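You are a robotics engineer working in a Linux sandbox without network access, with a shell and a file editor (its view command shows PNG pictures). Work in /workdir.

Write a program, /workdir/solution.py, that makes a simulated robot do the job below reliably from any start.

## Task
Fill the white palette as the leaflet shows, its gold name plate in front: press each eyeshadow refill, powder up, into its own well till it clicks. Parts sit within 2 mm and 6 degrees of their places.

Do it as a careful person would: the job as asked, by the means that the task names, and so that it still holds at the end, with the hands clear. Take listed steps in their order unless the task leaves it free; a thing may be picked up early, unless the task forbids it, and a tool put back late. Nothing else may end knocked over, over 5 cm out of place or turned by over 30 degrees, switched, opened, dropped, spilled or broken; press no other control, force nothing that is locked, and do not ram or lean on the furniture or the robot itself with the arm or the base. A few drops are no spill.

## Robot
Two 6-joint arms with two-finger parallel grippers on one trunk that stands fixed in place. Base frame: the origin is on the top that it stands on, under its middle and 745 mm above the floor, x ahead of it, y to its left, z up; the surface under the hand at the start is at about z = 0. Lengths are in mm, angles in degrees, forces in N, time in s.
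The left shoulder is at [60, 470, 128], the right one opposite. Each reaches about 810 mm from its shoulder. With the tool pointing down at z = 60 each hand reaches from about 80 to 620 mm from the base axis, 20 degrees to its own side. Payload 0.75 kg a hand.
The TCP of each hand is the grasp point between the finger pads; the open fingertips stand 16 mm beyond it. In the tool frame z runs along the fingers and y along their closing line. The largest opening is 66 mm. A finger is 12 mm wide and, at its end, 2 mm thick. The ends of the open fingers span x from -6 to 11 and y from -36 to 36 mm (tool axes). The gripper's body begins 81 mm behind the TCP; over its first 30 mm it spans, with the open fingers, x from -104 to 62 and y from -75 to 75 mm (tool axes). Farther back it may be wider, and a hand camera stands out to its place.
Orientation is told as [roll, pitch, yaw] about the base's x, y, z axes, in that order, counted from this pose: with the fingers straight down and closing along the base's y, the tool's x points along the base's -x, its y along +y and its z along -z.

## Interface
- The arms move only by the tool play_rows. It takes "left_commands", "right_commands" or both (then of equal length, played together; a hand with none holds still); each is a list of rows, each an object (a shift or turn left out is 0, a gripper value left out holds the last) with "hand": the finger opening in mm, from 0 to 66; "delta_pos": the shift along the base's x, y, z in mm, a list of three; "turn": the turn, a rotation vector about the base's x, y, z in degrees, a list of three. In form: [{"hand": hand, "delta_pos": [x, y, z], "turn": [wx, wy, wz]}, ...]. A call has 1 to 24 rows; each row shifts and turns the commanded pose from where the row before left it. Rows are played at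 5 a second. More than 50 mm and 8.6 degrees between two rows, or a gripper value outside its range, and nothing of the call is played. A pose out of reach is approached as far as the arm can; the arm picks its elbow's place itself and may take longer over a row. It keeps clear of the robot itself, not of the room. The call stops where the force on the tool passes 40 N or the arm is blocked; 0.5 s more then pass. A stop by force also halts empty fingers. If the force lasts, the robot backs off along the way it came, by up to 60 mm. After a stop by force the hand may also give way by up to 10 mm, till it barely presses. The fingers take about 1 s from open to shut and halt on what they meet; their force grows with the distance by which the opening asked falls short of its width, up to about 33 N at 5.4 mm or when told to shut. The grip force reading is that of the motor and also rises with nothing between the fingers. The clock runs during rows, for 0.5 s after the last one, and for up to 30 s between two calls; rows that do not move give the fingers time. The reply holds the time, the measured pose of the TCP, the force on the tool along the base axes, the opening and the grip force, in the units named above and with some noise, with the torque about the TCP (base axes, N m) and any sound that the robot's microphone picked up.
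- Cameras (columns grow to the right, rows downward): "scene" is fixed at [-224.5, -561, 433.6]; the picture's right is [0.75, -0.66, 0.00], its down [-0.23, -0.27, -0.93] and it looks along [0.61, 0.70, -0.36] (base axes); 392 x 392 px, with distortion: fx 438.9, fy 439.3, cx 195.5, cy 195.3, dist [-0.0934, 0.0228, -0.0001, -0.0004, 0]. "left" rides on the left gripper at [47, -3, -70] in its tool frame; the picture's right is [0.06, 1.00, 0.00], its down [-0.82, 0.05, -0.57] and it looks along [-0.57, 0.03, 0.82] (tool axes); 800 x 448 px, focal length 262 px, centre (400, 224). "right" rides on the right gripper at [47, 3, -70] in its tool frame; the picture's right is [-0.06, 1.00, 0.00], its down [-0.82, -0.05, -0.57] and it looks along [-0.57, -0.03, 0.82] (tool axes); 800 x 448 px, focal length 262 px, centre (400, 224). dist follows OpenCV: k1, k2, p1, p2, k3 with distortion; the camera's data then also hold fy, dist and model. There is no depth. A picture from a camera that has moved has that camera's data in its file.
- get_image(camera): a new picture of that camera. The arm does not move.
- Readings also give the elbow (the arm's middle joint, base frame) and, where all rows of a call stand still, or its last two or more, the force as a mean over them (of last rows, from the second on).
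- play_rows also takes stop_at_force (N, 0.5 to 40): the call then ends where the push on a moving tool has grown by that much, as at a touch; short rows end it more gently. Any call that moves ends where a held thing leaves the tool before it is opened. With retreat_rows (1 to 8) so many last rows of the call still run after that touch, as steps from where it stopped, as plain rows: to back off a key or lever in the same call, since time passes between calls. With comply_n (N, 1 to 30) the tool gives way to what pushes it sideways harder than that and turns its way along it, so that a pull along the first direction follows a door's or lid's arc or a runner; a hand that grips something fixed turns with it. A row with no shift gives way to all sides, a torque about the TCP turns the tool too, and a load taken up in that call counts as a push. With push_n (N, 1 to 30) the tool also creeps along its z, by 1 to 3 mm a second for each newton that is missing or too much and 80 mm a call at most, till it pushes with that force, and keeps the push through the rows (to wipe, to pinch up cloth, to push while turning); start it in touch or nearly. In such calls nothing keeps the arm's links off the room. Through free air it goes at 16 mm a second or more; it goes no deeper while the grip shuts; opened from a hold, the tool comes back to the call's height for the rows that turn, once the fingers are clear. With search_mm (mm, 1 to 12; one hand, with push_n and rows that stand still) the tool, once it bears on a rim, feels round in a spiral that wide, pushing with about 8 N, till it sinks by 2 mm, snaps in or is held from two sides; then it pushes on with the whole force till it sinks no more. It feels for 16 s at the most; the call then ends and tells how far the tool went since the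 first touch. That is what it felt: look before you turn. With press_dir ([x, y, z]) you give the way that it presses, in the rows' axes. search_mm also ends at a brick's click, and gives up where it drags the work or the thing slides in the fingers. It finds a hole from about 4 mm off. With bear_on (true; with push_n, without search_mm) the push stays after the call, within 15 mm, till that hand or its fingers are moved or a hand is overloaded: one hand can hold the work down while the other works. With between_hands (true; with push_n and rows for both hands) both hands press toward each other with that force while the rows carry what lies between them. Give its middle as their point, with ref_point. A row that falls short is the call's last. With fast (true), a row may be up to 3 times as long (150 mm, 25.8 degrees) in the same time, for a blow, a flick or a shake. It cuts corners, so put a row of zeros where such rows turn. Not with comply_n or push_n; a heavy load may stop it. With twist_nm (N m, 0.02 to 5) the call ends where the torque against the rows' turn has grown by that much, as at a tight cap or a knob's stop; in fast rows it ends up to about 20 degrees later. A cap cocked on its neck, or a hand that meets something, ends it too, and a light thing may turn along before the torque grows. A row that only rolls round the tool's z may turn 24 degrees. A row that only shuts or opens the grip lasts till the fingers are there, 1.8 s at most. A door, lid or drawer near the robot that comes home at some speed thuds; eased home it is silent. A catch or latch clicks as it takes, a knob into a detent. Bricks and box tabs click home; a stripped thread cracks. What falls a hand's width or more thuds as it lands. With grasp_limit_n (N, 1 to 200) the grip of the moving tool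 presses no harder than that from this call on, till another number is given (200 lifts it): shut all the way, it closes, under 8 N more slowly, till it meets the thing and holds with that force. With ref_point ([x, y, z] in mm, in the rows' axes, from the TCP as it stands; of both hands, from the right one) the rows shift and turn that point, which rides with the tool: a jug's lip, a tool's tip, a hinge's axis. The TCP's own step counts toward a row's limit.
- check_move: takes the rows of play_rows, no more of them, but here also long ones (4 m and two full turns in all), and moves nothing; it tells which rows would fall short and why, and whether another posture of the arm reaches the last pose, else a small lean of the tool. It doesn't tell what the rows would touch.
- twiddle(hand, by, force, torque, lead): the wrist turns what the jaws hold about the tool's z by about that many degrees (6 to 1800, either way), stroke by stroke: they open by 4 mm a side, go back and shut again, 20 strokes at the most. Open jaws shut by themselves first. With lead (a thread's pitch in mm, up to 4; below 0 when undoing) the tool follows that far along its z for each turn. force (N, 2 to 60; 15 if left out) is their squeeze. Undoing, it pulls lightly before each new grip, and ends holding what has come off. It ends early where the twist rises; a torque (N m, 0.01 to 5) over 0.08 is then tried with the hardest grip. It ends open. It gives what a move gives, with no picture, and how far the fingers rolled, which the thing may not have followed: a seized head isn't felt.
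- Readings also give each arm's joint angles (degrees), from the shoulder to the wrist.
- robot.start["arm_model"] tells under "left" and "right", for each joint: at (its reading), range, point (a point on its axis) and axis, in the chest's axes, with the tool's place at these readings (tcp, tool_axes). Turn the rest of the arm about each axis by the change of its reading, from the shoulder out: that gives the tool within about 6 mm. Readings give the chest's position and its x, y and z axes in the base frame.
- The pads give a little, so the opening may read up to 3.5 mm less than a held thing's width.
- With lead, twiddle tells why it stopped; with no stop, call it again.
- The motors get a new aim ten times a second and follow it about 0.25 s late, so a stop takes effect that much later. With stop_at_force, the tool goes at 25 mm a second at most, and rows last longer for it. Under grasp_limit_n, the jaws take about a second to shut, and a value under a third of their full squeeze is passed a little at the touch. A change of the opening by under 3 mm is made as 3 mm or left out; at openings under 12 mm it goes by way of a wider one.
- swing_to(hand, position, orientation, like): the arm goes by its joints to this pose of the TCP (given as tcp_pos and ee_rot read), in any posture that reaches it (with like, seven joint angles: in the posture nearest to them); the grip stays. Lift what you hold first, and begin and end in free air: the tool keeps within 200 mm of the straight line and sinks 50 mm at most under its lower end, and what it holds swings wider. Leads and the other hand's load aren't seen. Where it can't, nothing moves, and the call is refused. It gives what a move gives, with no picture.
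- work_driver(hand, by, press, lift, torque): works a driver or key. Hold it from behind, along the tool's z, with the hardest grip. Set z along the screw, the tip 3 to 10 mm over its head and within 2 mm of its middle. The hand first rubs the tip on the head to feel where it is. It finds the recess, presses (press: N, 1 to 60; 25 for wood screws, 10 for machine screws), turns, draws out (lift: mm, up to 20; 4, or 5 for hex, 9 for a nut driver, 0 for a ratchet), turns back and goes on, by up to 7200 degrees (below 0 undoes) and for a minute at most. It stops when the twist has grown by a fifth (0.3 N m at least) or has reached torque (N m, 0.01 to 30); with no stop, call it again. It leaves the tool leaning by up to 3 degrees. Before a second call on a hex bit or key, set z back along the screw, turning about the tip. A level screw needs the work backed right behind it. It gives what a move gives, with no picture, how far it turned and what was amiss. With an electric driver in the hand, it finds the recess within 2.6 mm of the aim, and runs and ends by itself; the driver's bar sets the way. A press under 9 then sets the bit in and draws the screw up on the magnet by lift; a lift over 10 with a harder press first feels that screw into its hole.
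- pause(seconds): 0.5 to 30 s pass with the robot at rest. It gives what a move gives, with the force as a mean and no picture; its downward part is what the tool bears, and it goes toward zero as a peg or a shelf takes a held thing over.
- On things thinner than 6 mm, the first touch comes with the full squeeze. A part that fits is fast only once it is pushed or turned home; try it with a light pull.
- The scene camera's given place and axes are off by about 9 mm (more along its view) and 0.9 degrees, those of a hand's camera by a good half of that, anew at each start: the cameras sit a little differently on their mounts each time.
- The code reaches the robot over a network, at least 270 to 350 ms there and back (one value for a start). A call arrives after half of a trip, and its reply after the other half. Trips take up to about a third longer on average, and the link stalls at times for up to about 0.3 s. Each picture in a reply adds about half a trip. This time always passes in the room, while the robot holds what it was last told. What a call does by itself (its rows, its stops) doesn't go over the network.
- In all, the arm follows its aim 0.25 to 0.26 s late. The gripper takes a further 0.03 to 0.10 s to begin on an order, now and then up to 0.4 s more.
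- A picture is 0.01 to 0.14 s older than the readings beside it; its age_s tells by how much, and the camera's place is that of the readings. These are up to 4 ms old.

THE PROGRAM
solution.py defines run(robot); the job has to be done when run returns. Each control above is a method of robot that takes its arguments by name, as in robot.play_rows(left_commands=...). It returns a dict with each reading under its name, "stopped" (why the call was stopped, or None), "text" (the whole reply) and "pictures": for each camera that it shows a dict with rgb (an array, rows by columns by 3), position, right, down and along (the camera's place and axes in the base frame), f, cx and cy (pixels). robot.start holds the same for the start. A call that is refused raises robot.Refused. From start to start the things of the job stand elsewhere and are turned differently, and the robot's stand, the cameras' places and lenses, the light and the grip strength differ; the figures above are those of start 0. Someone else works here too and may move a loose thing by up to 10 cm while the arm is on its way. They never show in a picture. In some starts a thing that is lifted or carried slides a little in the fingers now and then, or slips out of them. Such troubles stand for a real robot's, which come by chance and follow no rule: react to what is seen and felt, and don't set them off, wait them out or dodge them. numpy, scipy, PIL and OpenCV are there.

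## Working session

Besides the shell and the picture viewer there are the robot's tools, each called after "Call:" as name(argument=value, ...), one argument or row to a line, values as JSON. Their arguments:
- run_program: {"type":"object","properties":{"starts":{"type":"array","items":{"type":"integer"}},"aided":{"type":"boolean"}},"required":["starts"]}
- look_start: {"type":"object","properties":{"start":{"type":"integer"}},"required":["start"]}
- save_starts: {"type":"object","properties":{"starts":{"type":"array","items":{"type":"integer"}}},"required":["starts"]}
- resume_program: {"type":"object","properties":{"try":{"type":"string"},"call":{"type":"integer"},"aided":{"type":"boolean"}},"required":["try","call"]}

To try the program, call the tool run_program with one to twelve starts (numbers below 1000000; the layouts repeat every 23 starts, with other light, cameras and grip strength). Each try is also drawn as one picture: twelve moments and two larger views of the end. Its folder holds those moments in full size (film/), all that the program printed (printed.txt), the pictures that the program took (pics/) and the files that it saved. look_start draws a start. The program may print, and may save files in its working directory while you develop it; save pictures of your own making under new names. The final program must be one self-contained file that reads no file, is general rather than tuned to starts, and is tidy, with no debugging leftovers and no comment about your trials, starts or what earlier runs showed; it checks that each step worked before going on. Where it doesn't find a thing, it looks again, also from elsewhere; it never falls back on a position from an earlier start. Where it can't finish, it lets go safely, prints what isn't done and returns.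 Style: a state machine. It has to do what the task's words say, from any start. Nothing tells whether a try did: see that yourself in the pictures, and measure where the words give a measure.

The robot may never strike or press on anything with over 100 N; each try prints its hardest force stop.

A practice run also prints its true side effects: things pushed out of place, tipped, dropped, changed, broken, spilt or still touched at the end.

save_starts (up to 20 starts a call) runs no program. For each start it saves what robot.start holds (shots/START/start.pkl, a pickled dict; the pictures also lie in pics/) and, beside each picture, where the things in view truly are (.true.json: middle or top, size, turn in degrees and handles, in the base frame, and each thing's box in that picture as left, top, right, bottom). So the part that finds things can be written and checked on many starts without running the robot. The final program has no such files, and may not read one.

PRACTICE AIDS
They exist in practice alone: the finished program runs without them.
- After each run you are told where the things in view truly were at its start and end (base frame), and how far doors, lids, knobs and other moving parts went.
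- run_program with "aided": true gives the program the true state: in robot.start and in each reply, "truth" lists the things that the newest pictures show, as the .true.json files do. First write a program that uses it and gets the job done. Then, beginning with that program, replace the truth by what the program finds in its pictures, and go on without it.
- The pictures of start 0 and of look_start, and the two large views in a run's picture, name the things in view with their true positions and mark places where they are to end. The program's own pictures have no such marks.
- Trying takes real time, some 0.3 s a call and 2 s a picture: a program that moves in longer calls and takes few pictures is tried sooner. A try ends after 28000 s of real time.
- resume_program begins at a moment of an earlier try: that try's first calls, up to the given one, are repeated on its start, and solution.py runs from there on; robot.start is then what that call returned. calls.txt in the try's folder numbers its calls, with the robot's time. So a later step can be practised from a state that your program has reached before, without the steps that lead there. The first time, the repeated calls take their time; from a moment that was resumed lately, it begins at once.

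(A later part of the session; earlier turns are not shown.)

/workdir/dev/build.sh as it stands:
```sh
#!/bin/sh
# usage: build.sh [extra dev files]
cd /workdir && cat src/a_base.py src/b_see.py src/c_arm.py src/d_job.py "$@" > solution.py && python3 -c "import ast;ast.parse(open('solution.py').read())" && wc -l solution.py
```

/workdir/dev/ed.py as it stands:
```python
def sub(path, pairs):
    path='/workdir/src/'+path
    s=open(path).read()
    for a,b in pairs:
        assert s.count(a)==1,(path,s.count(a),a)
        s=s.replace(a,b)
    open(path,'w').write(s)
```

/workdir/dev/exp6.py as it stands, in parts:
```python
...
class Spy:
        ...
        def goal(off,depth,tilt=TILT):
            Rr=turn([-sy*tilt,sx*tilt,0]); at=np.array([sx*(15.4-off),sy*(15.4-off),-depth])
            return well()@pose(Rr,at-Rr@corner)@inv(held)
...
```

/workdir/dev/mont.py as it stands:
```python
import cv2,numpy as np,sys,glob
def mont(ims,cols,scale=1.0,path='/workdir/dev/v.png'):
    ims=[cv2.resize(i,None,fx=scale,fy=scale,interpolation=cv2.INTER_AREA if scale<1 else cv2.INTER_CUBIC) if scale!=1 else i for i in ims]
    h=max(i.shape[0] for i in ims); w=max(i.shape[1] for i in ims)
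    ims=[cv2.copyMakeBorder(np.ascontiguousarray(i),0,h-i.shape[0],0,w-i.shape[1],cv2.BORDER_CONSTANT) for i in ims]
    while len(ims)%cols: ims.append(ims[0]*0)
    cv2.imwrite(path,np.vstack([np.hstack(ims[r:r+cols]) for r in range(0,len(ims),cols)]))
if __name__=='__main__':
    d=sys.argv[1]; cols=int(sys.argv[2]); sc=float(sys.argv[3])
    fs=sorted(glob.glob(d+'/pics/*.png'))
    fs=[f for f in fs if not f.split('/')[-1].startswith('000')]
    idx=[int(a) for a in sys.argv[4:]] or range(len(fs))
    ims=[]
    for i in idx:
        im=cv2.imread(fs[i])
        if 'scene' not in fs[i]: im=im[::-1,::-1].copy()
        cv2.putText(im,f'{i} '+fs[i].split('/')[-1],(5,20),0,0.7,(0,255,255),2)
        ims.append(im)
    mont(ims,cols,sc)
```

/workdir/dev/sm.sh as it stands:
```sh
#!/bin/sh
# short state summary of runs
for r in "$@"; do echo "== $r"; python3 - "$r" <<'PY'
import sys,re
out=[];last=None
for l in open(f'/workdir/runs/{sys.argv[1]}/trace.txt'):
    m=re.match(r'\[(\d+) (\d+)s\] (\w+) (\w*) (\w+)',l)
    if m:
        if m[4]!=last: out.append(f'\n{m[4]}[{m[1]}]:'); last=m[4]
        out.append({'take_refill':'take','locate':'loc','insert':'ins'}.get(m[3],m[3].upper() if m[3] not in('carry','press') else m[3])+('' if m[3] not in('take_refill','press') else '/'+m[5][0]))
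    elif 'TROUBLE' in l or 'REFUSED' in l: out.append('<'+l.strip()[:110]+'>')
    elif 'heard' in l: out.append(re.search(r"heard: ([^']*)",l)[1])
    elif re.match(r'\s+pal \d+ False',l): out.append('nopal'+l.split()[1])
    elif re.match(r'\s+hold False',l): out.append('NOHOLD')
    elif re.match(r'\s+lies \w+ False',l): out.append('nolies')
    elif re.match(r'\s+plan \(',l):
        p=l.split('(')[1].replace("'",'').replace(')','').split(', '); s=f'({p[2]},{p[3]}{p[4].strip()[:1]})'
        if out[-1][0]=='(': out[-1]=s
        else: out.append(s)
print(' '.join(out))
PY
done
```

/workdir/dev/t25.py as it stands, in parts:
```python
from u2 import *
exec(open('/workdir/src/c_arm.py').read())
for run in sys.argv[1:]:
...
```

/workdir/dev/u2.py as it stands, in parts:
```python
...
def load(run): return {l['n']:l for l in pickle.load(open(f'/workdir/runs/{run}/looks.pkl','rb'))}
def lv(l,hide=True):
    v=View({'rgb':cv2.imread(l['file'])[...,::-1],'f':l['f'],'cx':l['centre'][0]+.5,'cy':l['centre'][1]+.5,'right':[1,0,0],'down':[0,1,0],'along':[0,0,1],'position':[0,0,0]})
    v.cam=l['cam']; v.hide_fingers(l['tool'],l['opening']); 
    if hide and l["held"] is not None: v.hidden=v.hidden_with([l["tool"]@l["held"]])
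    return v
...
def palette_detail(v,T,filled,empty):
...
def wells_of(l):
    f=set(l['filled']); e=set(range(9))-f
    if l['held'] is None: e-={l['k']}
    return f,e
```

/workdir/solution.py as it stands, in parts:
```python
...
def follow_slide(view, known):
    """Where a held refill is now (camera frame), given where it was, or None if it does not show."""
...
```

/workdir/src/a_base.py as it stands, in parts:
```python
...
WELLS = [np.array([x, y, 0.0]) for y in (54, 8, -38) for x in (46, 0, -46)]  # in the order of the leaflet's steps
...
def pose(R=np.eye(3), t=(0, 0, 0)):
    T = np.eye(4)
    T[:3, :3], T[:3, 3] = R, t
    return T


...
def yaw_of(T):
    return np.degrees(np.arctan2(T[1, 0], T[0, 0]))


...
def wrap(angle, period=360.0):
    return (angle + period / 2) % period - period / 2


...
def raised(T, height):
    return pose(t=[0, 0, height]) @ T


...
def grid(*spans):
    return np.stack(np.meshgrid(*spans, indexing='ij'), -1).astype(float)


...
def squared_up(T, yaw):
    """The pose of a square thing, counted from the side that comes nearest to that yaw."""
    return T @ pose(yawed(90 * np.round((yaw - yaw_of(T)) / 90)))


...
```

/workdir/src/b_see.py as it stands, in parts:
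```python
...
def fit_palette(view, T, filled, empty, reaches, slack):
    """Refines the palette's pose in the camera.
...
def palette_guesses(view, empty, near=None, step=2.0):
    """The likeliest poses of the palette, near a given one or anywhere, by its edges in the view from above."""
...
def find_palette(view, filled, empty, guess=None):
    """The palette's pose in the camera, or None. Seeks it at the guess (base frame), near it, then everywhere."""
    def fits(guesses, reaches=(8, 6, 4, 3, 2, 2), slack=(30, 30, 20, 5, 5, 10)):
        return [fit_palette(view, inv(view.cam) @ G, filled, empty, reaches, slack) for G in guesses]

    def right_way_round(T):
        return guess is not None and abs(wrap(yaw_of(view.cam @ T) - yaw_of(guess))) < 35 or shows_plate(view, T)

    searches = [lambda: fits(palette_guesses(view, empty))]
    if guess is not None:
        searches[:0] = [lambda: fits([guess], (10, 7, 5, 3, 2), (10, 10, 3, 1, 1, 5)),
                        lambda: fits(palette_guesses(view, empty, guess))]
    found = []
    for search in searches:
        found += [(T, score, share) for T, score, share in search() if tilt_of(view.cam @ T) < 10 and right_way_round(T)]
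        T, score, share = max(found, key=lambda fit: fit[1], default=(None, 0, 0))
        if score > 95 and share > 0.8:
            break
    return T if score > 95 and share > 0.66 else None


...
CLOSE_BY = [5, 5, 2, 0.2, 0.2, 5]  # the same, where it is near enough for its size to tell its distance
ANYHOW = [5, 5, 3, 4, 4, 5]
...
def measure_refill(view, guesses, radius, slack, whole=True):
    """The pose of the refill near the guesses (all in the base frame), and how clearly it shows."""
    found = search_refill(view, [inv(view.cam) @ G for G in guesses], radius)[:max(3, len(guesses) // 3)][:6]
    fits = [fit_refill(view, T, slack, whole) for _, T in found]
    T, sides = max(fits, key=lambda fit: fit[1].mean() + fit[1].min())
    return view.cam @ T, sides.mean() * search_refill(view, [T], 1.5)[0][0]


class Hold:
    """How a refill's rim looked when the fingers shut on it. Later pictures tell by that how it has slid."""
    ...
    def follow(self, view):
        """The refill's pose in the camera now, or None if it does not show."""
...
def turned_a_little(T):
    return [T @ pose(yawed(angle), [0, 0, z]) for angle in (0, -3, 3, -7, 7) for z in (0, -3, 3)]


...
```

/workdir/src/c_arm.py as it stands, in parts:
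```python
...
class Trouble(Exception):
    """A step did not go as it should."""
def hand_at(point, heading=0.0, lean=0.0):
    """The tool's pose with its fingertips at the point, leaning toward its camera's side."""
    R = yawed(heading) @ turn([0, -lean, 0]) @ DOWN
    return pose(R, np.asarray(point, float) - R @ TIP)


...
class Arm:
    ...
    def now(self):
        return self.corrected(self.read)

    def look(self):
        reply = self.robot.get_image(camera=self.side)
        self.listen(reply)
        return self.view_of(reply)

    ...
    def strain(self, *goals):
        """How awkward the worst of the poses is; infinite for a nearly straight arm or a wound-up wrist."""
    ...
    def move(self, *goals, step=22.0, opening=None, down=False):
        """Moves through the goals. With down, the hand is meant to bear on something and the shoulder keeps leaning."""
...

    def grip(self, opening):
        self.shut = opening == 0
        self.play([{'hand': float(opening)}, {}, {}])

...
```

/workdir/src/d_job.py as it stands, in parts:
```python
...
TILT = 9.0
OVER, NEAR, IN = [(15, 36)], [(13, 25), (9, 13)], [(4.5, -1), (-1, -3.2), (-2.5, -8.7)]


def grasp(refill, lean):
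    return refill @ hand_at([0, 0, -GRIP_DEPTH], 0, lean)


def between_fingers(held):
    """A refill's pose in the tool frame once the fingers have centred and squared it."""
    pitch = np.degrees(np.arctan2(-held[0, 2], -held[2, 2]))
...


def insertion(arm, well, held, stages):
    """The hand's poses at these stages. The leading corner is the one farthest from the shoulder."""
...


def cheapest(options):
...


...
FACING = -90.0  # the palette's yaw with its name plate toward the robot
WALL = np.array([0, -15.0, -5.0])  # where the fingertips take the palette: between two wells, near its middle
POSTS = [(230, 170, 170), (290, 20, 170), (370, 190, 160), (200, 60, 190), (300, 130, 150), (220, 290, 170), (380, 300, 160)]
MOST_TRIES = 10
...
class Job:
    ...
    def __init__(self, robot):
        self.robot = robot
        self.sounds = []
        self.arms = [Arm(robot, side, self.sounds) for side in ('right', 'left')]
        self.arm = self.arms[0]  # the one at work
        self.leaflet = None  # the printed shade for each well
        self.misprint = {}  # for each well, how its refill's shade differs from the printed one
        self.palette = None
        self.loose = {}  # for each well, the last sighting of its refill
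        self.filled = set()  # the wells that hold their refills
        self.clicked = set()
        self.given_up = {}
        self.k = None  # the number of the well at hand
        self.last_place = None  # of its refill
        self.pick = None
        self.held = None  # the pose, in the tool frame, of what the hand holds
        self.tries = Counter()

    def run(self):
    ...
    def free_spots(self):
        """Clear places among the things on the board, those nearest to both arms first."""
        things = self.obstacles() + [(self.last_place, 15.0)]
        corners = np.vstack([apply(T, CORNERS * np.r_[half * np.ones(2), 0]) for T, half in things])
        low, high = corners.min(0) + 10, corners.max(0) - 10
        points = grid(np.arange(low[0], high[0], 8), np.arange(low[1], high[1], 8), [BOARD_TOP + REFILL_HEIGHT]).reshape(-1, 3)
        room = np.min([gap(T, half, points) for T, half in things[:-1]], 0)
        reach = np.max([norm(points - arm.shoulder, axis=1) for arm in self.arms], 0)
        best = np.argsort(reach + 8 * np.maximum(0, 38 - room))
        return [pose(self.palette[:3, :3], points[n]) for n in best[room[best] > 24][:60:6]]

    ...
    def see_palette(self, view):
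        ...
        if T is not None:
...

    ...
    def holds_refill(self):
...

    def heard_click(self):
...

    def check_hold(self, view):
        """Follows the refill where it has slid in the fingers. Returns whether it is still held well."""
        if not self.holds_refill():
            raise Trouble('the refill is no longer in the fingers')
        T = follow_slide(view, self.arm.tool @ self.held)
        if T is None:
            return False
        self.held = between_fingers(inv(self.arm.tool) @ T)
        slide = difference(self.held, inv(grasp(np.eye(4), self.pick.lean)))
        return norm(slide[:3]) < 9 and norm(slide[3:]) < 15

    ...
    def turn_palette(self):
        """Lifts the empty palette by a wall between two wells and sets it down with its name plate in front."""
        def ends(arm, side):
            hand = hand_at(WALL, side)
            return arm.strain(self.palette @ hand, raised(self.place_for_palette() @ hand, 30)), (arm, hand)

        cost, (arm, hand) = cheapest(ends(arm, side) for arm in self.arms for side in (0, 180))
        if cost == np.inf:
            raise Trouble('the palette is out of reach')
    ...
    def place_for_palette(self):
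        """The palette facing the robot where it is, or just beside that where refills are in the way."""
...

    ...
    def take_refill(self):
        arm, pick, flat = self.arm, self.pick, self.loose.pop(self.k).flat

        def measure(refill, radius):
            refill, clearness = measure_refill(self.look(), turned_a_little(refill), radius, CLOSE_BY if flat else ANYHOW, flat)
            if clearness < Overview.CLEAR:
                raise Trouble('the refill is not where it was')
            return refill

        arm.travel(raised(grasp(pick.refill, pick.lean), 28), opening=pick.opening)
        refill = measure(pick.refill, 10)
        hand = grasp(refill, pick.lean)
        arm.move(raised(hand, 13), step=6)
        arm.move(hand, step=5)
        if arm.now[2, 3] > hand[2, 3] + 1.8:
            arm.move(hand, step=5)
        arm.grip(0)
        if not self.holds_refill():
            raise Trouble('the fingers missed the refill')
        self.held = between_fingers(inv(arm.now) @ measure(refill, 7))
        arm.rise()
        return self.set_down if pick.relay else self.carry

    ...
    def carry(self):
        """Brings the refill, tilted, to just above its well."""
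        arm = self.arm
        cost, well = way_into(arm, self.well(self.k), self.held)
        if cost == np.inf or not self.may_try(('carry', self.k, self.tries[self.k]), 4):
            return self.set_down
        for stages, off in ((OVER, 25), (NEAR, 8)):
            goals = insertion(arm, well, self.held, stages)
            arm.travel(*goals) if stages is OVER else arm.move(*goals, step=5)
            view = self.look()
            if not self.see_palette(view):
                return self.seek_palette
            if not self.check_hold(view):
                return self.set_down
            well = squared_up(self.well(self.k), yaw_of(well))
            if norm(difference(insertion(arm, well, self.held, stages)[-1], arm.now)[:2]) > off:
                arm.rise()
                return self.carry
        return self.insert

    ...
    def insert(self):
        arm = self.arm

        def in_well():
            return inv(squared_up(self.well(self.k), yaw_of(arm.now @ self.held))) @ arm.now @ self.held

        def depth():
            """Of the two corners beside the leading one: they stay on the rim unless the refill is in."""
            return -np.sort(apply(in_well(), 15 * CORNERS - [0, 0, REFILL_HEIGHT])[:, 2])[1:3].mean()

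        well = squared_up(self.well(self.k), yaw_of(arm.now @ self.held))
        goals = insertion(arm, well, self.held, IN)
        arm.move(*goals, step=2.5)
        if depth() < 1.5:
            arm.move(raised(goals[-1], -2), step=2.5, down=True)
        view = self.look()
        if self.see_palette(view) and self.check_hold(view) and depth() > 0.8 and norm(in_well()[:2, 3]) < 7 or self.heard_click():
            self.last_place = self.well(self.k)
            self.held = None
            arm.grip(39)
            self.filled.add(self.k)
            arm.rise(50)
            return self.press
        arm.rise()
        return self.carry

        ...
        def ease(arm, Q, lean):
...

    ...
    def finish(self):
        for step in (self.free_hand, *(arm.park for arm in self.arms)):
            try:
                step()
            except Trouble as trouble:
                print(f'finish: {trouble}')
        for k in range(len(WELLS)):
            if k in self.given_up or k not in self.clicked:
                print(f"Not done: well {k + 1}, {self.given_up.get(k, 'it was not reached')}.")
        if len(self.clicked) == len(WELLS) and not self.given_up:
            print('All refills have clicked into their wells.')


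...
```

```bash
cd /workdir/dev; cat > /tmp/e1.py <<'EOF'
from ed import sub
sub('d_job.py', [
("""        self.held = None  # the pose, in the tool frame, of what the hand holds
""", """        self.held = None  # the pose, in the tool frame, of what the hand holds
        self.hold = None
"""),
("""        T = follow_slide(view, self.arm.tool @ self.held)
""", """        T = self.hold.follow(view)
"""),
("""        def measure(refill, radius):
            refill, clearness = measure_refill(self.look(), turned_a_little(refill), radius, CLOSE_BY if flat else ANYHOW, flat)
""", """        def measure(view, refill, radius):
            refill, clearness = measure_refill(view, turned_a_little(refill), radius, CLOSE_BY if flat else ANYHOW, flat)
"""),
("""        refill = measure(pick.refill, 10)
        hand = grasp(refill, pick.lean)
        arm.move(raised(hand, 13), step=6)
        arm.move(hand, step=5)
        if arm.now[2, 3] > hand[2, 3] + 1.8:
            arm.move(hand, step=5)
        arm.grip(0)
        if not self.holds_refill():
            raise Trouble('the fingers missed the refill')
        self.held = between_fingers(inv(arm.now) @ measure(refill, 7))
""", """        refill = measure(self.look(), pick.refill, 10)
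        hand = grasp(refill, pick.lean)
        arm.move(raised(hand, 13), step=6)
        arm.lower_to(hand, step=5, within=1.8)
        arm.grip(0)
        if not self.holds_refill():
            raise Trouble('the fingers missed the refill')
        view = self.look()
        refill = measure(view, refill, 7)
        self.held, self.hold = between_fingers(inv(arm.now) @ refill), Hold(view, inv(view.cam) @ refill)
"""),
("""OVER, NEAR, IN = [(15, 36)], [(13, 25), (9, 13)], [(4.5, -1), (-1, -3.2), (-2.5, -8.7)]
""", """OVER, NEAR, DIP, IN = [(15, 36)], [(13, 25), (9, 13)], [(5, -2.2)], [(-1, -3.8), (-2.5, -8.7)]
"""),
("""        goals = insertion(arm, well, self.held, IN)
        arm.move(*goals, step=2.5)
""", """        dip, *goals = insertion(arm, well, self.held, DIP + IN)
        arm.lower_to(dip, step=2.5, within=1.2)
        arm.move(*goals, step=2.5)
"""),
("""        if self.see_palette(view) and self.check_hold(view) and depth() > 0.8 and norm(in_well()[:2, 3]) < 7 or self.heard_click():
""", """        if self.see_palette(view) and self.check_hold(view) and is_in() or self.heard_click():
"""),
("""        well = squared_up(self.well(self.k), yaw_of(arm.now @ self.held))
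        dip,""", """        def is_in():
            aside = norm(in_well()[:2, 3])
            return aside < 7 and depth() > (0.8 if aside > 4.5 else -0.3)

        well = squared_up(self.well(self.k), yaw_of(arm.now @ self.held))
        dip,"""),
("""self.tries[self.k]), 4):""", """self.tries[self.k]), 3):"""),
("""corners.min(0) + 10, corners.max(0) - 10""", """corners.min(0) + 20, corners.max(0) - 20"""),
("""WALL = np.array([0, -15.0, -5.0])  # where the fingertips take the palette: between two wells, near its middle
""", """WALL_GRIPS = [hand_at([0, -15, -5], 0), hand_at([0, -15, -5], 180), hand_at([23, 7, -5], 90), hand_at([-23, 7, -5], -90)]
"""),
("""        def ends(arm, side):
            hand = hand_at(WALL, side)
            return arm.strain(self.palette @ hand, raised(self.place_for_palette() @ hand, 30)), (arm, hand)

        cost, (arm, hand) = cheapest(ends(arm, side) for arm in self.arms for side in (0, 180))
""", """        def ease(arm, hand):
            return arm.strain(self.palette @ hand, raised(self.place_for_palette() @ hand, 30)), (arm, hand)

        cost, (arm, hand) = cheapest(itertools.starmap(ease, itertools.product(self.arms, WALL_GRIPS)))
"""),
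("""        if len(self.clicked) == len(WELLS) and not self.given_up:
""", """        if self.palette is not None and abs(wrap(yaw_of(self.palette) - FACING)) > 30:
            print("Not done: the palette's name plate is not in front.")
        if len(self.clicked) == len(WELLS) and not self.given_up:
"""),
])
sub('c_arm.py', [
("""    def grip(self, opening):
""", """    def lower_to(self, goal, step, within):
        \"\"\"Moves to the goal, and once more if it ends too high or too low.\"\"\"
        for _ in range(2):
            self.move(goal, step=step)
            if abs(self.now[2, 3] - goal[2, 3]) < within:
                break

    def grip(self, opening):
"""),
])
EOF
python3 /tmp/e1.py; cat t11.py; cat u2.py | head -60; cat replay.py
```

```text
from u2 import *
ims=[]; S=[]
for run in sys.argv[1:]:
  for n,l in load(run).items():
    if l['palette'] is None or l['state']=='measure': continue
    v=lv(l); f,e=wells_of(l); F=find_palette(v,f,e,l['palette'])
    T,sc,sh=fit_palette(v,inv(v.cam)@l['palette'] if F is None else F,f,e,(10,7,5,3,2) if F is None else (3,2),[10,10,3,1,1,5])
    t=l['truth']['white refill palette']; P=v.cam@T
    if F is not None: S.append([sc,sh,norm(P[:2,3]-t['centre'][:2]),abs(wrap(yaw_of(P)-t['yaw'])),tilt_of(P),abs(P[2,3]-25)])
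    if F is None or sh<0.8:
        print(run,n,l['state'],l['k'],F is not None,sc,'%.2f'%sh)
        if F is not None or l['state'] not in('locate','survey'): ims.append(label(palette_detail(v,T,f,e),n))
print(len(S)); print(np.percentile(S,[0,5,50,95,100],axis=0))
if ims: mont(ims[:8],2,1)
import pickle,time,json,sys
for f in ('a_base','b_see'): exec(compile(open(f'/workdir/src/{f}.py').read(),f,'exec'))
sys.path.insert(0,'/workdir/dev')
from mont import mont
np.set_printoptions(precision=2,suppress=True,linewidth=200)
names='gold pink cream purple red orange black brown teal'.split()
def mkview(rec):
    tag,rgb,read,cam,tool,op=rec[:6]
    v=View({'rgb':rgb,'f':261.8,'cx':400,'cy':224,'right':read[:3,0],'down':read[:3,1],'along':read[:3,2],'position':read[:3,3]})
    v.cam=cam;v.tool=tool;v.opening=op;v.tag=tag;v.hide_fingers(tool,op);return v
def load(run): return {l['n']:l for l in pickle.load(open(f'/workdir/runs/{run}/looks.pkl','rb'))}
def lv(l,hide=True):
    v=View({'rgb':cv2.imread(l['file'])[...,::-1],'f':l['f'],'cx':l['centre'][0]+.5,'cy':l['centre'][1]+.5,'right':[1,0,0],'down':[0,1,0],'along':[0,0,1],'position':[0,0,0]})
    v.cam=l['cam']; v.hide_fingers(l['tool'],l['opening']); 
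    if hide and l["held"] is not None: v.hidden=v.hidden_with([l["tool"]@l["held"]])
    return v
def draw(v,T,pts,im=None,col=(0,255,0)):
    if im is None: im=v.image[...,::-1].astype(np.uint8).copy()
    for u in v.project(T,pts): cv2.circle(im,tuple(np.clip(u*4,-1e5,1e5).astype(int).tolist()),3,col,-1,cv2.LINE_AA,2)
    return im

def palette_detail(v,T,filled,empty):
    white=OUTLINE+well_rims(empty); facing=np.sum((inv(T)[:3,3]-OUTLINE.points)*OUTLINE.out,1)>0; white.points[:len(OUTLINE),2]-=facing*16
    powders=sum((rectangle(WELLS[k]+[0,0,6],(POWDER_HALF,)*2,4,3) for k in filled),PLATE_RIM)
    hidden=v.hidden_with([T@pose(t=WELLS[k]+[0,0,7]) for k in filled],7)
    im=v.image[...,::-1].astype(np.uint8).copy()
    for e,img,least,first,h in ((white,v.image.min(2),1.5,False,hidden),(powders,v.shades,0.12,True,v.hidden)):
        seen,n,ok=find_edges(v,img,e,T,2,least,first); uv=v.project(T,e.points); vis=v.shows(uv,grow(h,4)); good=ok&(abs(((uv-seen)*n).sum(1))<1)
        draw(v,T,e.points[vis&good],im); draw(v,T,e.points[vis&~good],im,(0,0,255))
    return im
def label(im,t):
    im=im[::-1,::-1].copy(); cv2.putText(im,str(t),(5,20),0,.7,(0,255,255),2); return im
def wells_of(l):
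    f=set(l['filled']); e=set(range(9))-f
    if l['held'] is None: e-={l['k']}
    return f,e
"""replay.py RUN: replays the run's own solution.py on its recorded replies and saves the state at each look -> RUN/looks.pkl"""
import sys,pickle,os,cv2,glob,copy,tempfile
d=os.path.abspath(sys.argv[1]); os.chdir(tempfile.mkdtemp())
src=open(d+'/solution.py').read().split('# ================= practice only')[0]
exec(compile(src,'sol','exec'))
reps=pickle.load(open(d+'/replies.pkl','rb'))
FILES=sorted(glob.glob(d+'/pics/*.png'),key=lambda f:int(os.path.basename(f).split('_')[0]))[3:]
class R:
    start=pickle.load(open(d+'/start.pkl','rb')); n=0; truth={}
    class Refused(Exception): pass
    def play_rows(s,**k):
        rows=list(k.values())[0]
        if any(norm(r.get('delta_pos',0))>50 or norm(r.get('turn',0))>8.6 for r in rows):
            print([(round(norm(r['delta_pos'])),round(norm(r['turn']),1)) for r in rows]); raise s.Refused('x')
        n,kk,rep=reps[s.n]; s.n+=1; assert n=='play_rows'; return rep
    def get_image(s,camera):
        n,kk,rep=reps[s.n]; s.n+=1; assert n=='get_image'
        s.file=FILES.pop(0)
        rep=copy.deepcopy(rep); rep['pictures'][camera]['rgb']=cv2.imread(s.file)[...,::-1]; s.truth.update({t['name']:t for t in rep.get('truth',[])}); return rep
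r=R(); J=Job(r); looks=[]; old=Job.look
def look(self):
    v=old(self)
    looks.append(dict(n=r.n,state=sys._getframe(1).f_code.co_name,file=r.file,f=v.f,centre=v.centre,cam=v.cam,tool=self.arm.tool,opening=self.arm.opening,palette=self.palette,filled=set(self.filled),held=self.held,k=self.k,truth=dict(r.truth),now=self.arm.now,shades=None if self.leaflet is None else self.shades(),lean=self.pick and self.pick.lean))
    return v
Job.look=look
moves=[]; om=Arm.move
def move(self,*goals,**k):
    try: path=self.path(goals,k.get('step',22.))
    except Trouble: path=None
    om(self,*goals,**k); moves.append(dict(n=r.n,side=self.side,path=path,q=self.q,k=k,err=-difference(goals[-1],self.now),who=sys._getframe(1).f_code.co_name,held=J.held is not None))
Arm.move=move
try: J.run()
finally: pickle.dump(moves,open(d+'/moves.pkl','wb')); pickle.dump(looks,open(d+'/looks.pkl','wb'))Traceback (most recent call last):
  File "/tmp/e1.py", line 1, in <module>
    from ed import sub
ModuleNotFoundError: No module named 'ed'
```

```bash
cd /workdir/dev; PYTHONPATH=. python3 /tmp/e1.py; ls ../runs/*/looks.pkl; python3 t11.py 021_start8 021_start10 021_start19
```

```text
../runs/020_start2/looks.pkl
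../runs/020_start8/looks.pkl
../runs/021_start10/looks.pkl
../runs/021_start19/looks.pkl
../runs/021_start8/looks.pkl
021_start8 88 locate 2 False -47 0.00
021_start8 157 locate 5 False -35 0.17
021_start8 231 locate 8 False 91 0.97
021_start8 240 carry 8 False -21 0.17
021_start10 19 locate 0 False 0 0.00
021_start10 58 locate 1 False 33 0.00
021_start10 81 locate 2 False 0 0.00
021_start10 111 locate 3 False 0 0.00
021_start10 128 press 3 True 176 0.78
021_start10 155 locate 5 False -29 0.10
021_start10 223 locate 7 False 0 0.00
021_start10 246 locate 8 False -12 0.37
021_start19 55 set_down 0 False 11 0.00
021_start19 61 locate 0 False 15 0.00
021_start19 130 press 2 True 226 0.80
021_start19 136 locate 3 False 0 0.00
021_start19 181 locate 5 False -10 0.31
021_start19 225 locate 7 False 0 0.00
021_start19 248 locate 8 False -9 0.44
175
[[ 94.     0.78   0.62   0.61   0.     0.  ]
 [127.3    0.85   2.04   1.49   0.04   0.06]
 [225.     0.94   6.14   3.21   0.25   0.45]
 [401.6    1.    12.5    4.56   1.34   3.18]
 [555.     1.    17.1    5.11   4.78   6.05]]
```

```bash
cd /workdir/dev; cat > t30.py <<'EOF'
from u2 import *
L=load('021_start8'); l=L[240]; v=lv(l); f,e=wells_of(l)
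print(l['palette'][:3,3],yaw_of(l['palette']), L[245]['palette'][:3,3] if 245 in L else sorted(L)[-12:])
for G in palette_guesses(v,e,l['palette']):
    T,s,sh=fit_palette(v,inv(v.cam)@G,f,e,(8,6,4,3,2,2),(30,30,20,5,5,10)); print(G[:2,3],yaw_of(G),(v.cam@T)[:3,3],s,sh)
t0=time.time()
for s in grid((-10,0,10),(-10,0,10),[0]).reshape(-1,3):
    T,sc,sh=fit_palette(v,inv(v.cam)@l['palette']@pose(t=s),f,e,(10,7,5,3,2),(10,10,3,1,1,5)); print(s,(v.cam@T)[:3,3],sc,sh)
print(time.time()-t0)
cv2.imwrite('v.png',palette_detail(v,inv(v.cam)@l['palette'],f,e))
EOF
python3 t30.py
```

```text
[309.84  57.55  25.  ] -95.57738728951666 [229, 231, 233, 237, 240, 242, 244, 246, 248, 252, 257, 259]
[318.  54.] -92.57738728951668 [321.02  57.22  25.25] 86 0.5365853658536586
[-10. -10.   0.] [303.68  63.29  18.91] -116 0.021505376344086023
[-10.   0.   0.] [309.96  61.84  17.7 ] -97 0.09574468085106383
[-10.  10.   0.] [321.62  62.36  28.  ] 1 0.16483516483516483
[  0. -10.   0.] [305.71  59.11  29.74] -20 0.32727272727272727
[0. 0. 0.] [311.07  58.67  30.22] -21 0.1743119266055046
[ 0. 10.  0.] [321.14  57.72  30.26] 184 0.954954954954955
[ 10. -10.   0.] [301.75  43.12  20.15] -81 0.11842105263157894
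[10.  0.  0.] [307.19  36.42  12.9 ] -49 0.371900826446281
[10. 10.  0.] [321.18  57.72  30.27] 184 0.954954954954955
0.46796107292175293
```

View /workdir/dev/v.png

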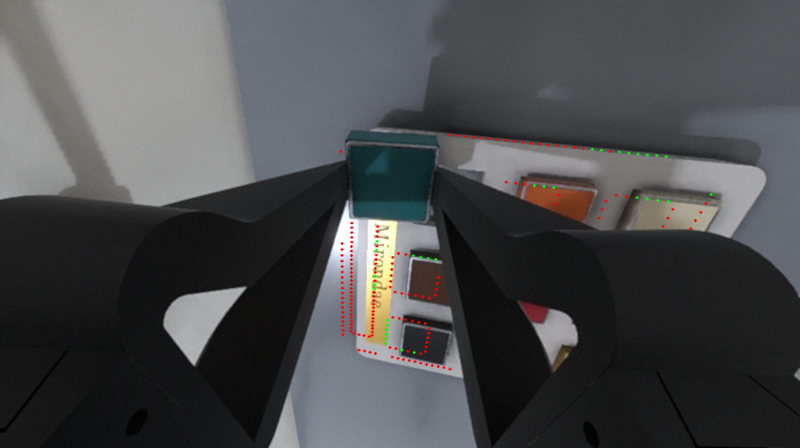

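```bash
cd /workdir/dev; cat > /tmp/e2.py <<'EOF'
from ed import sub
sub('b_see.py', [
("""lambda: fits(palette_guesses(view, empty, guess))]""", """lambda: fits([raised(G, z) for G in palette_guesses(view, empty, guess) for z in (0, 5, -5)])]"""),
])
EOF
PYTHONPATH=. python3 /tmp/e2.py; python3 t11.py 021_start8 021_start10 021_start19 020_start2 020_start8; ./build.sh dev/spy.py
```

```text
021_start8 88 locate 2 False -47 0.00
021_start8 157 locate 5 False -35 0.17
021_start8 231 locate 8 False 91 0.97
021_start10 19 locate 0 False 0 0.00
021_start10 58 locate 1 False 33 0.00
021_start10 81 locate 2 False 0 0.00
021_start10 111 locate 3 False 0 0.00
021_start10 128 press 3 True 176 0.78
021_start10 155 locate 5 False -29 0.10
021_start10 223 locate 7 False 0 0.00
021_start10 246 locate 8 False -12 0.37
021_start19 55 set_down 0 False 11 0.00
021_start19 61 locate 0 False 15 0.00
021_start19 130 press 2 True 226 0.80
021_start19 136 locate 3 False 0 0.00
021_start19 181 locate 5 False -10 0.31
021_start19 225 locate 7 False 0 0.00
021_start19 248 locate 8 False -9 0.44
020_start2 5 survey None True 317 0.73
020_start2 33 locate 1 False -4 0.00
020_start2 55 locate 2 False 16 0.42
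020_start2 114 locate 4 False 0 0.00
020_start2 139 locate 5 False 92 0.58
020_start2 169 locate 6 False 0 0.00
020_start2 180 carry 6 True 173 0.78
020_start2 186 press 6 True 192 0.80
020_start2 214 locate 8 True 248 0.78
020_start8 49 set_down 1 False -43 0.03
020_start8 55 locate 1 False 73 0.33
020_start8 79 locate 2 False 4 0.17
020_start8 89 locate 2 False 0 0.00
020_start8 157 locate 5 False -31 0.13
020_start8 194 locate 6 False 19 0.50
020_start8 216 locate 6 False 0 0.03
020_start8 218 survey 6 False -10 0.36
020_start8 220 survey 6 False 140 0.50
020_start8 223 survey 6 False 0 0.00
287
[[ 94.     0.73   0.62   0.04   0.     0.  ]
 [133.3    0.83   2.57   0.78   0.04   0.05]
 [237.     0.94   7.35   3.16   0.34   0.51]
 [396.5    1.    13.32   4.55   1.39   3.19]
 [555.     1.    21.25   5.11   4.78   8.73]]
1423 solution.py
```

Call:
run_program(
  starts=[19,4,18,1,7,13],
  aided=true,
)

```text
start 19: the program ran to its end; ended at 536 s after 250 calls; force stops 0; side effects: none; picture: runs/022_start19/film.png
truly, at the start (base frame, mm): white refill palette middle [283.0, 134.0, 17.0], turned 160.0 degrees; cream eyeshadow refill middle [365.0, -115.0, 16.0], turned -90.0 degrees; pink eyeshadow refill middle [245.0, 265.0, 16.0], turned -90.0 degrees; gold eyeshadow refill middle [237.0, -29.0, 16.0], turned 122.0 degrees; orange eyeshadow refill middle [365.0, 335.0, 16.0], turned -90.0 degrees; red eyeshadow refill middle [365.0, 265.0, 16.0], turned -90.0 degrees; purple eyeshadow refill middle [253.0, -132.0, 16.0], turned -175.0 degrees; teal eyeshadow refill middle [256.0, 348.0, 16.0], turned 105.0 degrees; brown eyeshadow refill middle [365.0, -45.0, 16.0], turned -90.0 degrees; black eyeshadow refill middle [305.0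, 300.0, 16.0], turned -90.0 degrees; grey work board middle [325.0, 110.0, 5.0], turned -90.0 degrees; palette leaflet middle [592.0, 110.0, 133.0], turned -90.0 degrees
truly, at the end (base frame, mm): white refill palette middle [302.0, 105.0, 17.0], turned -88.0 degrees; cream eyeshadow refill middle [355.0, 152.0, 25.0], turned -88.0 degrees; pink eyeshadow refill middle [356.0, 106.0, 25.0], turned -177.0 degrees; gold eyeshadow refill middle [358.0, 60.0, 25.0], turned 92.0 degrees; orange eyeshadow refill middle [309.0, 151.0, 25.0], turned -178.0 degrees; red eyeshadow refill middle [310.0, 105.0, 25.0], turned -177.0 degrees; purple eyeshadow refill middle [312.0, 59.0, 25.0], turned -180.0 degrees; teal eyeshadow refill middle [263.0, 150.0, 25.0], turned 2.0 degrees; brown eyeshadow refill middle [264.0, 104.0, 25.0], turned -89.0 degrees; black eyeshadow refill middle [266.0, 58.0, 25.0], turned -178.0 degrees; grey work board middle [325.0, 109.0, 5.0], turned -90.0 degrees
All refills have clicked into their wells.
calls 250 t 536 cpu 52

start 4: the program ran to its end; ended at 631 s after 290 calls; force stops 0; side effects: none; picture: runs/022_start4/film.png
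truly, at the start (base frame, mm): white refill palette middle [289.0, -16.0, 17.0], turned 172.0 degrees; cream eyeshadow refill middle [365.0, -265.0, 16.0], turned -90.0 degrees; pink eyeshadow refill middle [245.0, 115.0, 16.0], turned -90.0 degrees; gold eyeshadow refill middle [245.0, -195.0, 16.0], turned -90.0 degrees; orange eyeshadow refill middle [365.0, 185.0, 16.0], turned -90.0 degrees; red eyeshadow refill middle [365.0, 115.0, 16.0], turned -90.0 degrees; purple eyeshadow refill middle [245.0, -265.0, 16.0], turned -90.0 degrees; teal eyeshadow refill middle [251.0, 199.0, 16.0], turned -55.0 degrees; brown eyeshadow refill middle [365.0, -195.0, 16.0], turned -90.0 degrees; black eyeshadow refill middle [305.0, 150.0, 16.0], turned -90.0 degrees; grey work board middle [325.0, -40.0, 5.0], turned -90.0 degrees; palette leaflet middle [592.0, -40.0, 133.0], turned -90.0 degrees
truly, at the end (base frame, mm): white refill palette middle [312.0, -10.0, 17.0], turned -86.0 degrees; cream eyeshadow refill middle [362.0, 39.0, 25.0], turned 4.0 degrees; pink eyeshadow refill middle [366.0, -6.0, 25.0], turned -85.0 degrees; gold eyeshadow refill middle [369.0, -52.0, 25.0], turned -86.0 degrees; orange eyeshadow refill middle [316.0, 36.0, 25.0], turned -176.0 degrees; red eyeshadow refill middle [320.0, -10.0, 25.0], turned -85.0 degrees; purple eyeshadow refill middle [323.0, -56.0, 25.0], turned -85.0 degrees; teal eyeshadow refill middle [270.0, 33.0, 25.0], turned -85.0 degrees; brown eyeshadow refill middle [274.0, -13.0, 25.0], turned 4.0 degrees; black eyeshadow refill middle [277.0, -59.0, 25.0], turned -85.0 degrees; grey work board middle [325.0, -40.0, 5.0], turned -90.0 degrees
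turn_palette: the right arm stopped: stopped in row 8 (right hand): the held thing left the tool; the commanded pose is now the measured one
insert: the left arm cannot reach [277. -68.  50.]
All refills have clicked into their wells.
calls 290 t 631 cpu 57

start 18: the program ran to its end; ended at 522 s after 243 calls; force stops 0; side effects: none; picture: runs/022_start18/film.png
truly, at the start (base frame, mm): white refill palette middle [277.0, 15.0, 17.0], turned 71.0 degrees; cream eyeshadow refill middle [365.0, -215.0, 16.0], turned -90.0 degrees; pink eyeshadow refill middle [245.0, 165.0, 16.0], turned -90.0 degrees; gold eyeshadow refill middle [245.0, -145.0, 16.0], turned -90.0 degrees; orange eyeshadow refill middle [365.0, 235.0, 16.0], turned -90.0 degrees; red eyeshadow refill middle [365.0, 165.0, 16.0], turned -90.0 degrees; purple eyeshadow refill middle [261.0, -225.0, 16.0], turned 134.0 degrees; teal eyeshadow refill middle [255.0, 229.0, 16.0], turned -30.0 degrees; brown eyeshadow refill middle [365.0, -145.0, 16.0], turned -90.0 degrees; black eyeshadow refill middle [305.0, 200.0, 16.0], turned -90.0 degrees; grey work board middle [325.0, 10.0, 5.0], turned -90.0 degrees; palette leaflet middle [592.0, 10.0, 133.0], turned -90.0 degrees
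truly, at the end (base frame, mm): white refill palette middle [296.0, 7.0, 17.0], turned -91.0 degrees; cream eyeshadow refill middle [351.0, 52.0, 25.0], turned -2.0 degrees; pink eyeshadow refill middle [350.0, 6.0, 25.0], turned -90.0 degrees; gold eyeshadow refill middle [349.0, -40.0, 25.0], turned -91.0 degrees; orange eyeshadow refill middle [305.0, 53.0, 25.0], turned -180.0 degrees; red eyeshadow refill middle [304.0, 7.0, 25.0], turned -92.0 degrees; purple eyeshadow refill middle [303.0, -39.0, 25.0], turned 179.0 degrees; teal eyeshadow refill middle [259.0, 54.0, 25.0], turned -90.0 degrees; brown eyeshadow refill middle [258.0, 8.0, 25.0], turned -92.0 degrees; black eyeshadow refill middle [257.0, -38.0, 25.0], turned -90.0 degrees
All refills have clicked into their wells.
calls 243 t 522 cpu 45

start 1: the program ran to its end; ended at 554 s after 260 calls; force stops 0; side effects: none; picture: runs/022_start1/film.png
truly, at the start (base frame, mm): white refill palette middle [278.0, 60.0, 17.0], turned -60.0 degrees; cream eyeshadow refill middle [365.0, -165.0, 16.0], turned -90.0 degrees; pink eyeshadow refill middle [245.0, 215.0, 16.0], turned -90.0 degrees; gold eyeshadow refill middle [242.0, -107.0, 16.0], turned -159.0 degrees; orange eyeshadow refill middle [365.0, 285.0, 16.0], turned -90.0 degrees; red eyeshadow refill middle [365.0, 215.0, 16.0], turned -90.0 degrees; purple eyeshadow refill middle [245.0, -165.0, 16.0], turned -90.0 degrees; teal eyeshadow refill middle [239.0, 303.0, 16.0], turned 35.0 degrees; brown eyeshadow refill middle [365.0, -95.0, 16.0], turned -90.0 degrees; black eyeshadow refill middle [305.0, 250.0, 16.0], turned -90.0 degrees; grey work board middle [325.0, 60.0, 5.0], turned -90.0 degrees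; palette leaflet middle [597.0, 60.0, 133.0], turned -90.0 degrees
truly, at the end (base frame, mm): white refill palette middle [298.0, 45.0, 17.0], turned -92.0 degrees; cream eyeshadow refill middle [353.0, 89.0, 25.0], turned -91.0 degrees; pink eyeshadow refill middle [352.0, 43.0, 25.0], turned -91.0 degrees; gold eyeshadow refill middle [351.0, -3.0, 25.0], turned 179.0 degrees; orange eyeshadow refill middle [307.0, 90.0, 25.0], turned 179.0 degrees; red eyeshadow refill middle [306.0, 44.0, 25.0], turned 179.0 degrees; purple eyeshadow refill middle [305.0, -2.0, 25.0], turned -91.0 degrees; teal eyeshadow refill middle [261.0, 92.0, 25.0], turned -1.0 degrees; brown eyeshadow refill middle [260.0, 46.0, 25.0], turned -92.0 degrees; black eyeshadow refill middle [259.0, 0.0, 25.0], turned 179.0 degrees; grey work board middle [325.0, 60.0, 5.0], turned -90.0 degrees
All refills have clicked into their wells.
calls 260 t 553 cpu 55

start 7: the program ran to its end; ended at 546 s after 254 calls; force stops 0; side effects: none; picture: runs/022_start7/film.png
truly, at the start (base frame, mm): white refill palette middle [297.0, 10.0, 17.0], turned -90.0 degrees; cream eyeshadow refill middle [365.0, -215.0, 16.0], turned -90.0 degrees; pink eyeshadow refill middle [245.0, 165.0, 16.0], turned -90.0 degrees; gold eyeshadow refill middle [245.0, -145.0, 16.0], turned -90.0 degrees; orange eyeshadow refill middle [365.0, 235.0, 16.0], turned -90.0 degrees; red eyeshadow refill middle [365.0, 165.0, 16.0], turned -90.0 degrees; purple eyeshadow refill middle [245.0, -215.0, 16.0], turned -90.0 degrees; teal eyeshadow refill middle [259.0, 217.0, 16.0], turned -81.0 degrees; brown eyeshadow refill middle [365.0, -145.0, 16.0], turned -90.0 degrees; black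 eyeshadow refill middle [305.0, 200.0, 16.0], turned -90.0 degrees; grey work board middle [325.0, 10.0, 5.0], turned -90.0 degrees; palette leaflet middle [592.0, 10.0, 133.0], turned -90.0 degrees
truly, at the end (base frame, mm): white refill palette middle [316.0, 0.0, 17.0], turned -90.0 degrees; cream eyeshadow refill middle [370.0, 46.0, 25.0], turned 0.0 degrees; pink eyeshadow refill middle [370.0, 0.0, 25.0], turned -89.0 degrees; gold eyeshadow refill middle [370.0, -46.0, 25.0], turned -90.0 degrees; orange eyeshadow refill middle [324.0, 46.0, 25.0], turned 180.0 degrees; red eyeshadow refill middle [324.0, 0.0, 25.0], turned -180.0 degrees; purple eyeshadow refill middle [324.0, -46.0, 25.0], turned -91.0 degrees; teal eyeshadow refill middle [278.0, 46.0, 25.0], turned -90.0 degrees; brown eyeshadow refill middle [278.0, 0.0, 25.0], turned -90.0 degrees; black eyeshadow refill middle [278.0, -46.0, 25.0], turned -90.0 degrees
All refills have clicked into their wells.
calls 254 t 546 cpu 46

start 13: the program ran to its end; ended at 601 s after 290 calls; force stops 0; side effects: none; picture: runs/022_start13/film.png
truly, at the start (base frame, mm): white refill palette middle [297.0, -90.0, 17.0], turned -90.0 degrees; cream eyeshadow refill middle [365.0, -315.0, 16.0], turned -90.0 degrees; pink eyeshadow refill middle [245.0, 65.0, 16.0], turned -90.0 degrees; gold eyeshadow refill middle [237.0, -263.0, 16.0], turned 15.0 degrees; orange eyeshadow refill middle [365.0, 135.0, 16.0], turned -90.0 degrees; red eyeshadow refill middle [365.0, 65.0, 16.0], turned -90.0 degrees; purple eyeshadow refill middle [245.0, -315.0, 16.0], turned -90.0 degrees; teal eyeshadow refill middle [246.0, 147.0, 16.0], turned 102.0 degrees; brown eyeshadow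 refill middle [375.0, -271.0, 16.0], turned 82.0 degrees; black eyeshadow refill middle [305.0, 100.0, 16.0], turned -90.0 degrees; grey work board middle [325.0, -90.0, 5.0], turned -90.0 degrees; palette leaflet middle [592.0, -90.0, 133.0], turned -90.0 degrees
truly, at the end (base frame, mm): white refill palette middle [322.0, -71.0, 17.0], turned -89.0 degrees; cream eyeshadow refill middle [374.0, -24.0, 25.0], turned -89.0 degrees; pink eyeshadow refill middle [376.0, -70.0, 25.0], turned -90.0 degrees; gold eyeshadow refill middle [377.0, -116.0, 25.0], turned 91.0 degrees; orange eyeshadow refill middle [328.0, -25.0, 25.0], turned -89.0 degrees; red eyeshadow refill middle [330.0, -71.0, 25.0], turned -90.0 degrees; purple eyeshadow refill middle [331.0, -117.0, 25.0], turned 0.0 degrees; teal eyeshadow refill middle [282.0, -26.0, 25.0], turned 91.0 degrees; brown eyeshadow refill middle [284.0, -72.0, 25.0], turned -179.0 degrees; black eyeshadow refill middle [285.0, -118.0, 25.0], turned -89.0 degrees; grey work board middle [326.0, -90.0, 5.0], turned -90.0 degrees
take_refill: the fingers missed the refill
All refills have clicked into their wells.
calls 290 t 601 cpu 69
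```

```bash
cd /workdir; dev/sm.sh 022_start19 022_start4 022_start18 022_start1 022_start7 022_start13 2>&1 | cut -c1-330
```

```text
== 022_start19

[0]: BEGIN nopal0 SURVEY TURN_PALETTE 
gold[17]: loc (0,44) nopal19 (0,44) take/l carry ins press/l snap 
pink[41]: loc (0,44) take/l carry ins press/l snap 
cream[64]: loc (0,44r) take/r SET_DOWN loc (0,44) nopal83 (0,44) take/l carry ins press/l snap 
purple[104]: loc (24,44) nopal106 (24,44) take/l carry ins press/l snap 
red[130]: loc (0,44) take/l carry ins press/l snap 
orange[153]: loc (0,44) nopal155 (0,44) take/l carry ins press/l snap 
black[176]: loc (0,44) take/l carry ins press/l snap 
brown[199]: loc (12,44) nopal201 (12,44) take/l carry ins press/l snap 
teal[222]: loc (0,44) take/l carry ins press/l snap 
[247]: INSPECT FINISH
== 022_start4

[0]: BEGIN SURVEY TURN_PALETTE <TROUBLE the right arm stopped: stopped in row 8 (right hand): the held thing left the tool; the commanded pose> RECOVER SURVEY TURN_PALETTE 
gold[31]: loc (0,44) take/r carry ins press/r snap 
pink[55]: loc (24,44) nopal57 (24,44) take/r carry ins press/r snap 
cream[78]: loc (24,44) nopal81 (24,44) take/r carry ins press/r snap 
purple[104]: loc (0,44) take/r carry ins press/r snap 
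red[128]: loc (12,44) take/l carry ins press/l snap 
orange[152]: loc (0,44) nopal154 (0,44) take/l carry ins press/l snap 
black[176]: loc (12,44) take/l carry nopal189 SEEK_PALETTE carry ins nopal199 carry ins <TROUBLE the left arm cannot reach [277. -68.  50.]> RECOVER SET_DOWN loc (12,44) nopal216 (12,44) take/r carry ins press/r snap 
brown[238]: loc (0,44) take/r carry ins press/r snap 
teal[262]: loc (0,44) take/l carry ins press/l snap 
[287]: INSPECT FINISH
== 022_start18

[0]: BEGIN SURVEY TURN_PALETTE 
gold[21]: loc (0,44) take/r carry ins press/r snap 
pink[44]: loc (12,44) take/l carry ins press/l snap 
cream[68]: loc (24,44) nopal71 (24,44) take/r carry ins press/r snap 
purple[93]: loc (0,44) nopal95 (0,44) take/r carry ins press/r snap 
red[116]: loc (0,44) take/l carry ins press/l snap 
orange[142]: loc (0,44) nopal144 (0,44) take/l carry ins press/l snap 
black[166]: loc (12,44) take/l carry ins press/l snap 
brown[191]: loc (0,44) take/r carry ins press/r snap 
teal[216]: loc (0,44) nopal219 (0,44) take/l carry ins press/l snap 
[240]: INSPECT FINISH
== 022_start1

[0]: BEGIN SURVEY TURN_PALETTE 
gold[18]: loc (24,44) nopal20 (12,44) take/l carry ins press/l snap 
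pink[42]: loc (0,44) take/l carry ins press/l snap 
cream[66]: loc (0,44r) take/r SET_DOWN loc (12,44) nopal85 (12,44) take/l carry ins press/l snap 
purple[106]: loc (12,44) take/r carry ins press/r snap 
red[131]: loc (0,44) nopal134 (0,44) take/l carry ins press/l snap 
orange[156]: loc (0,44) nopal158 (0,44) take/l carry ins press/l snap 
black[180]: loc (0,44) loc (0,44) take/l carry ins press/l snap 
brown[206]: loc (12,44) take/r carry ins press/r snap 
teal[231]: loc (0,44) nopal234 (0,44) take/l carry ins press/l snap 
[255]: INSPECT nolies FINISH
== 022_start7

[0]: BEGIN nopal0 nopal0 SURVEY 
gold[9]: loc (12,44) take/r carry ins press/r snap 
pink[34]: loc (12,44) take/l carry ins press/l snap 
cream[58]: loc (0,44r) nopal61 (0,44r) take/r SET_DOWN loc (12,44) nopal77 (12,44) take/l carry ins press/l snap 
purple[101]: loc (0,44) take/r carry ins press/r snap 
red[125]: loc (12,44) take/l carry ins press/l snap 
orange[150]: loc (0,44) nopal152 (0,44) take/l carry ins press/l snap 
black[174]: loc (12,44) take/l carry ins press/l snap 
brown[199]: loc (0,44) take/r carry ins press/r snap 
teal[224]: loc (0,44) take/l carry ins press/l snap 
[249]: INSPECT nolies FINISH
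== 022_start13

[0]: BEGIN nopal0 SURVEY 
gold[3]: loc (0,44) take/r carry ins press/r snap 
pink[27]: loc (12,44) nopal29 (12,44) take/r <TROUBLE the fingers missed the refill> RECOVER SURVEY nopal39 loc (12,44) nopal41 (12,44) take/r carry ins press/r snap 
cream[63]: loc (12,44) take/r carry ins NOHOLD carry NOHOLD SET_DOWN nopal86 NOHOLD loc (12,44) nopal92 (12,44) take/r carry ins press/r snap 
purple[114]: loc (0,44) take/r carry ins press/r snap 
red[138]: loc (12,44) nopal140 (24,44) take/r carry ins press/r snap 
orange[163]: loc (12,44) take/l carry ins press/l snap 
black[189]: loc (24,44) nopal193 (24,44) take/r carry ins press/r snap 
brown[214]: loc (0,44) nopal216 (0,44) take/r carry ins press/r snap 
teal[238]: loc (12,44) take/l carry ins carry SET_DOWN loc (12,44) take/l carry ins press/l snap 
[286]: INSPECT FINISH
```

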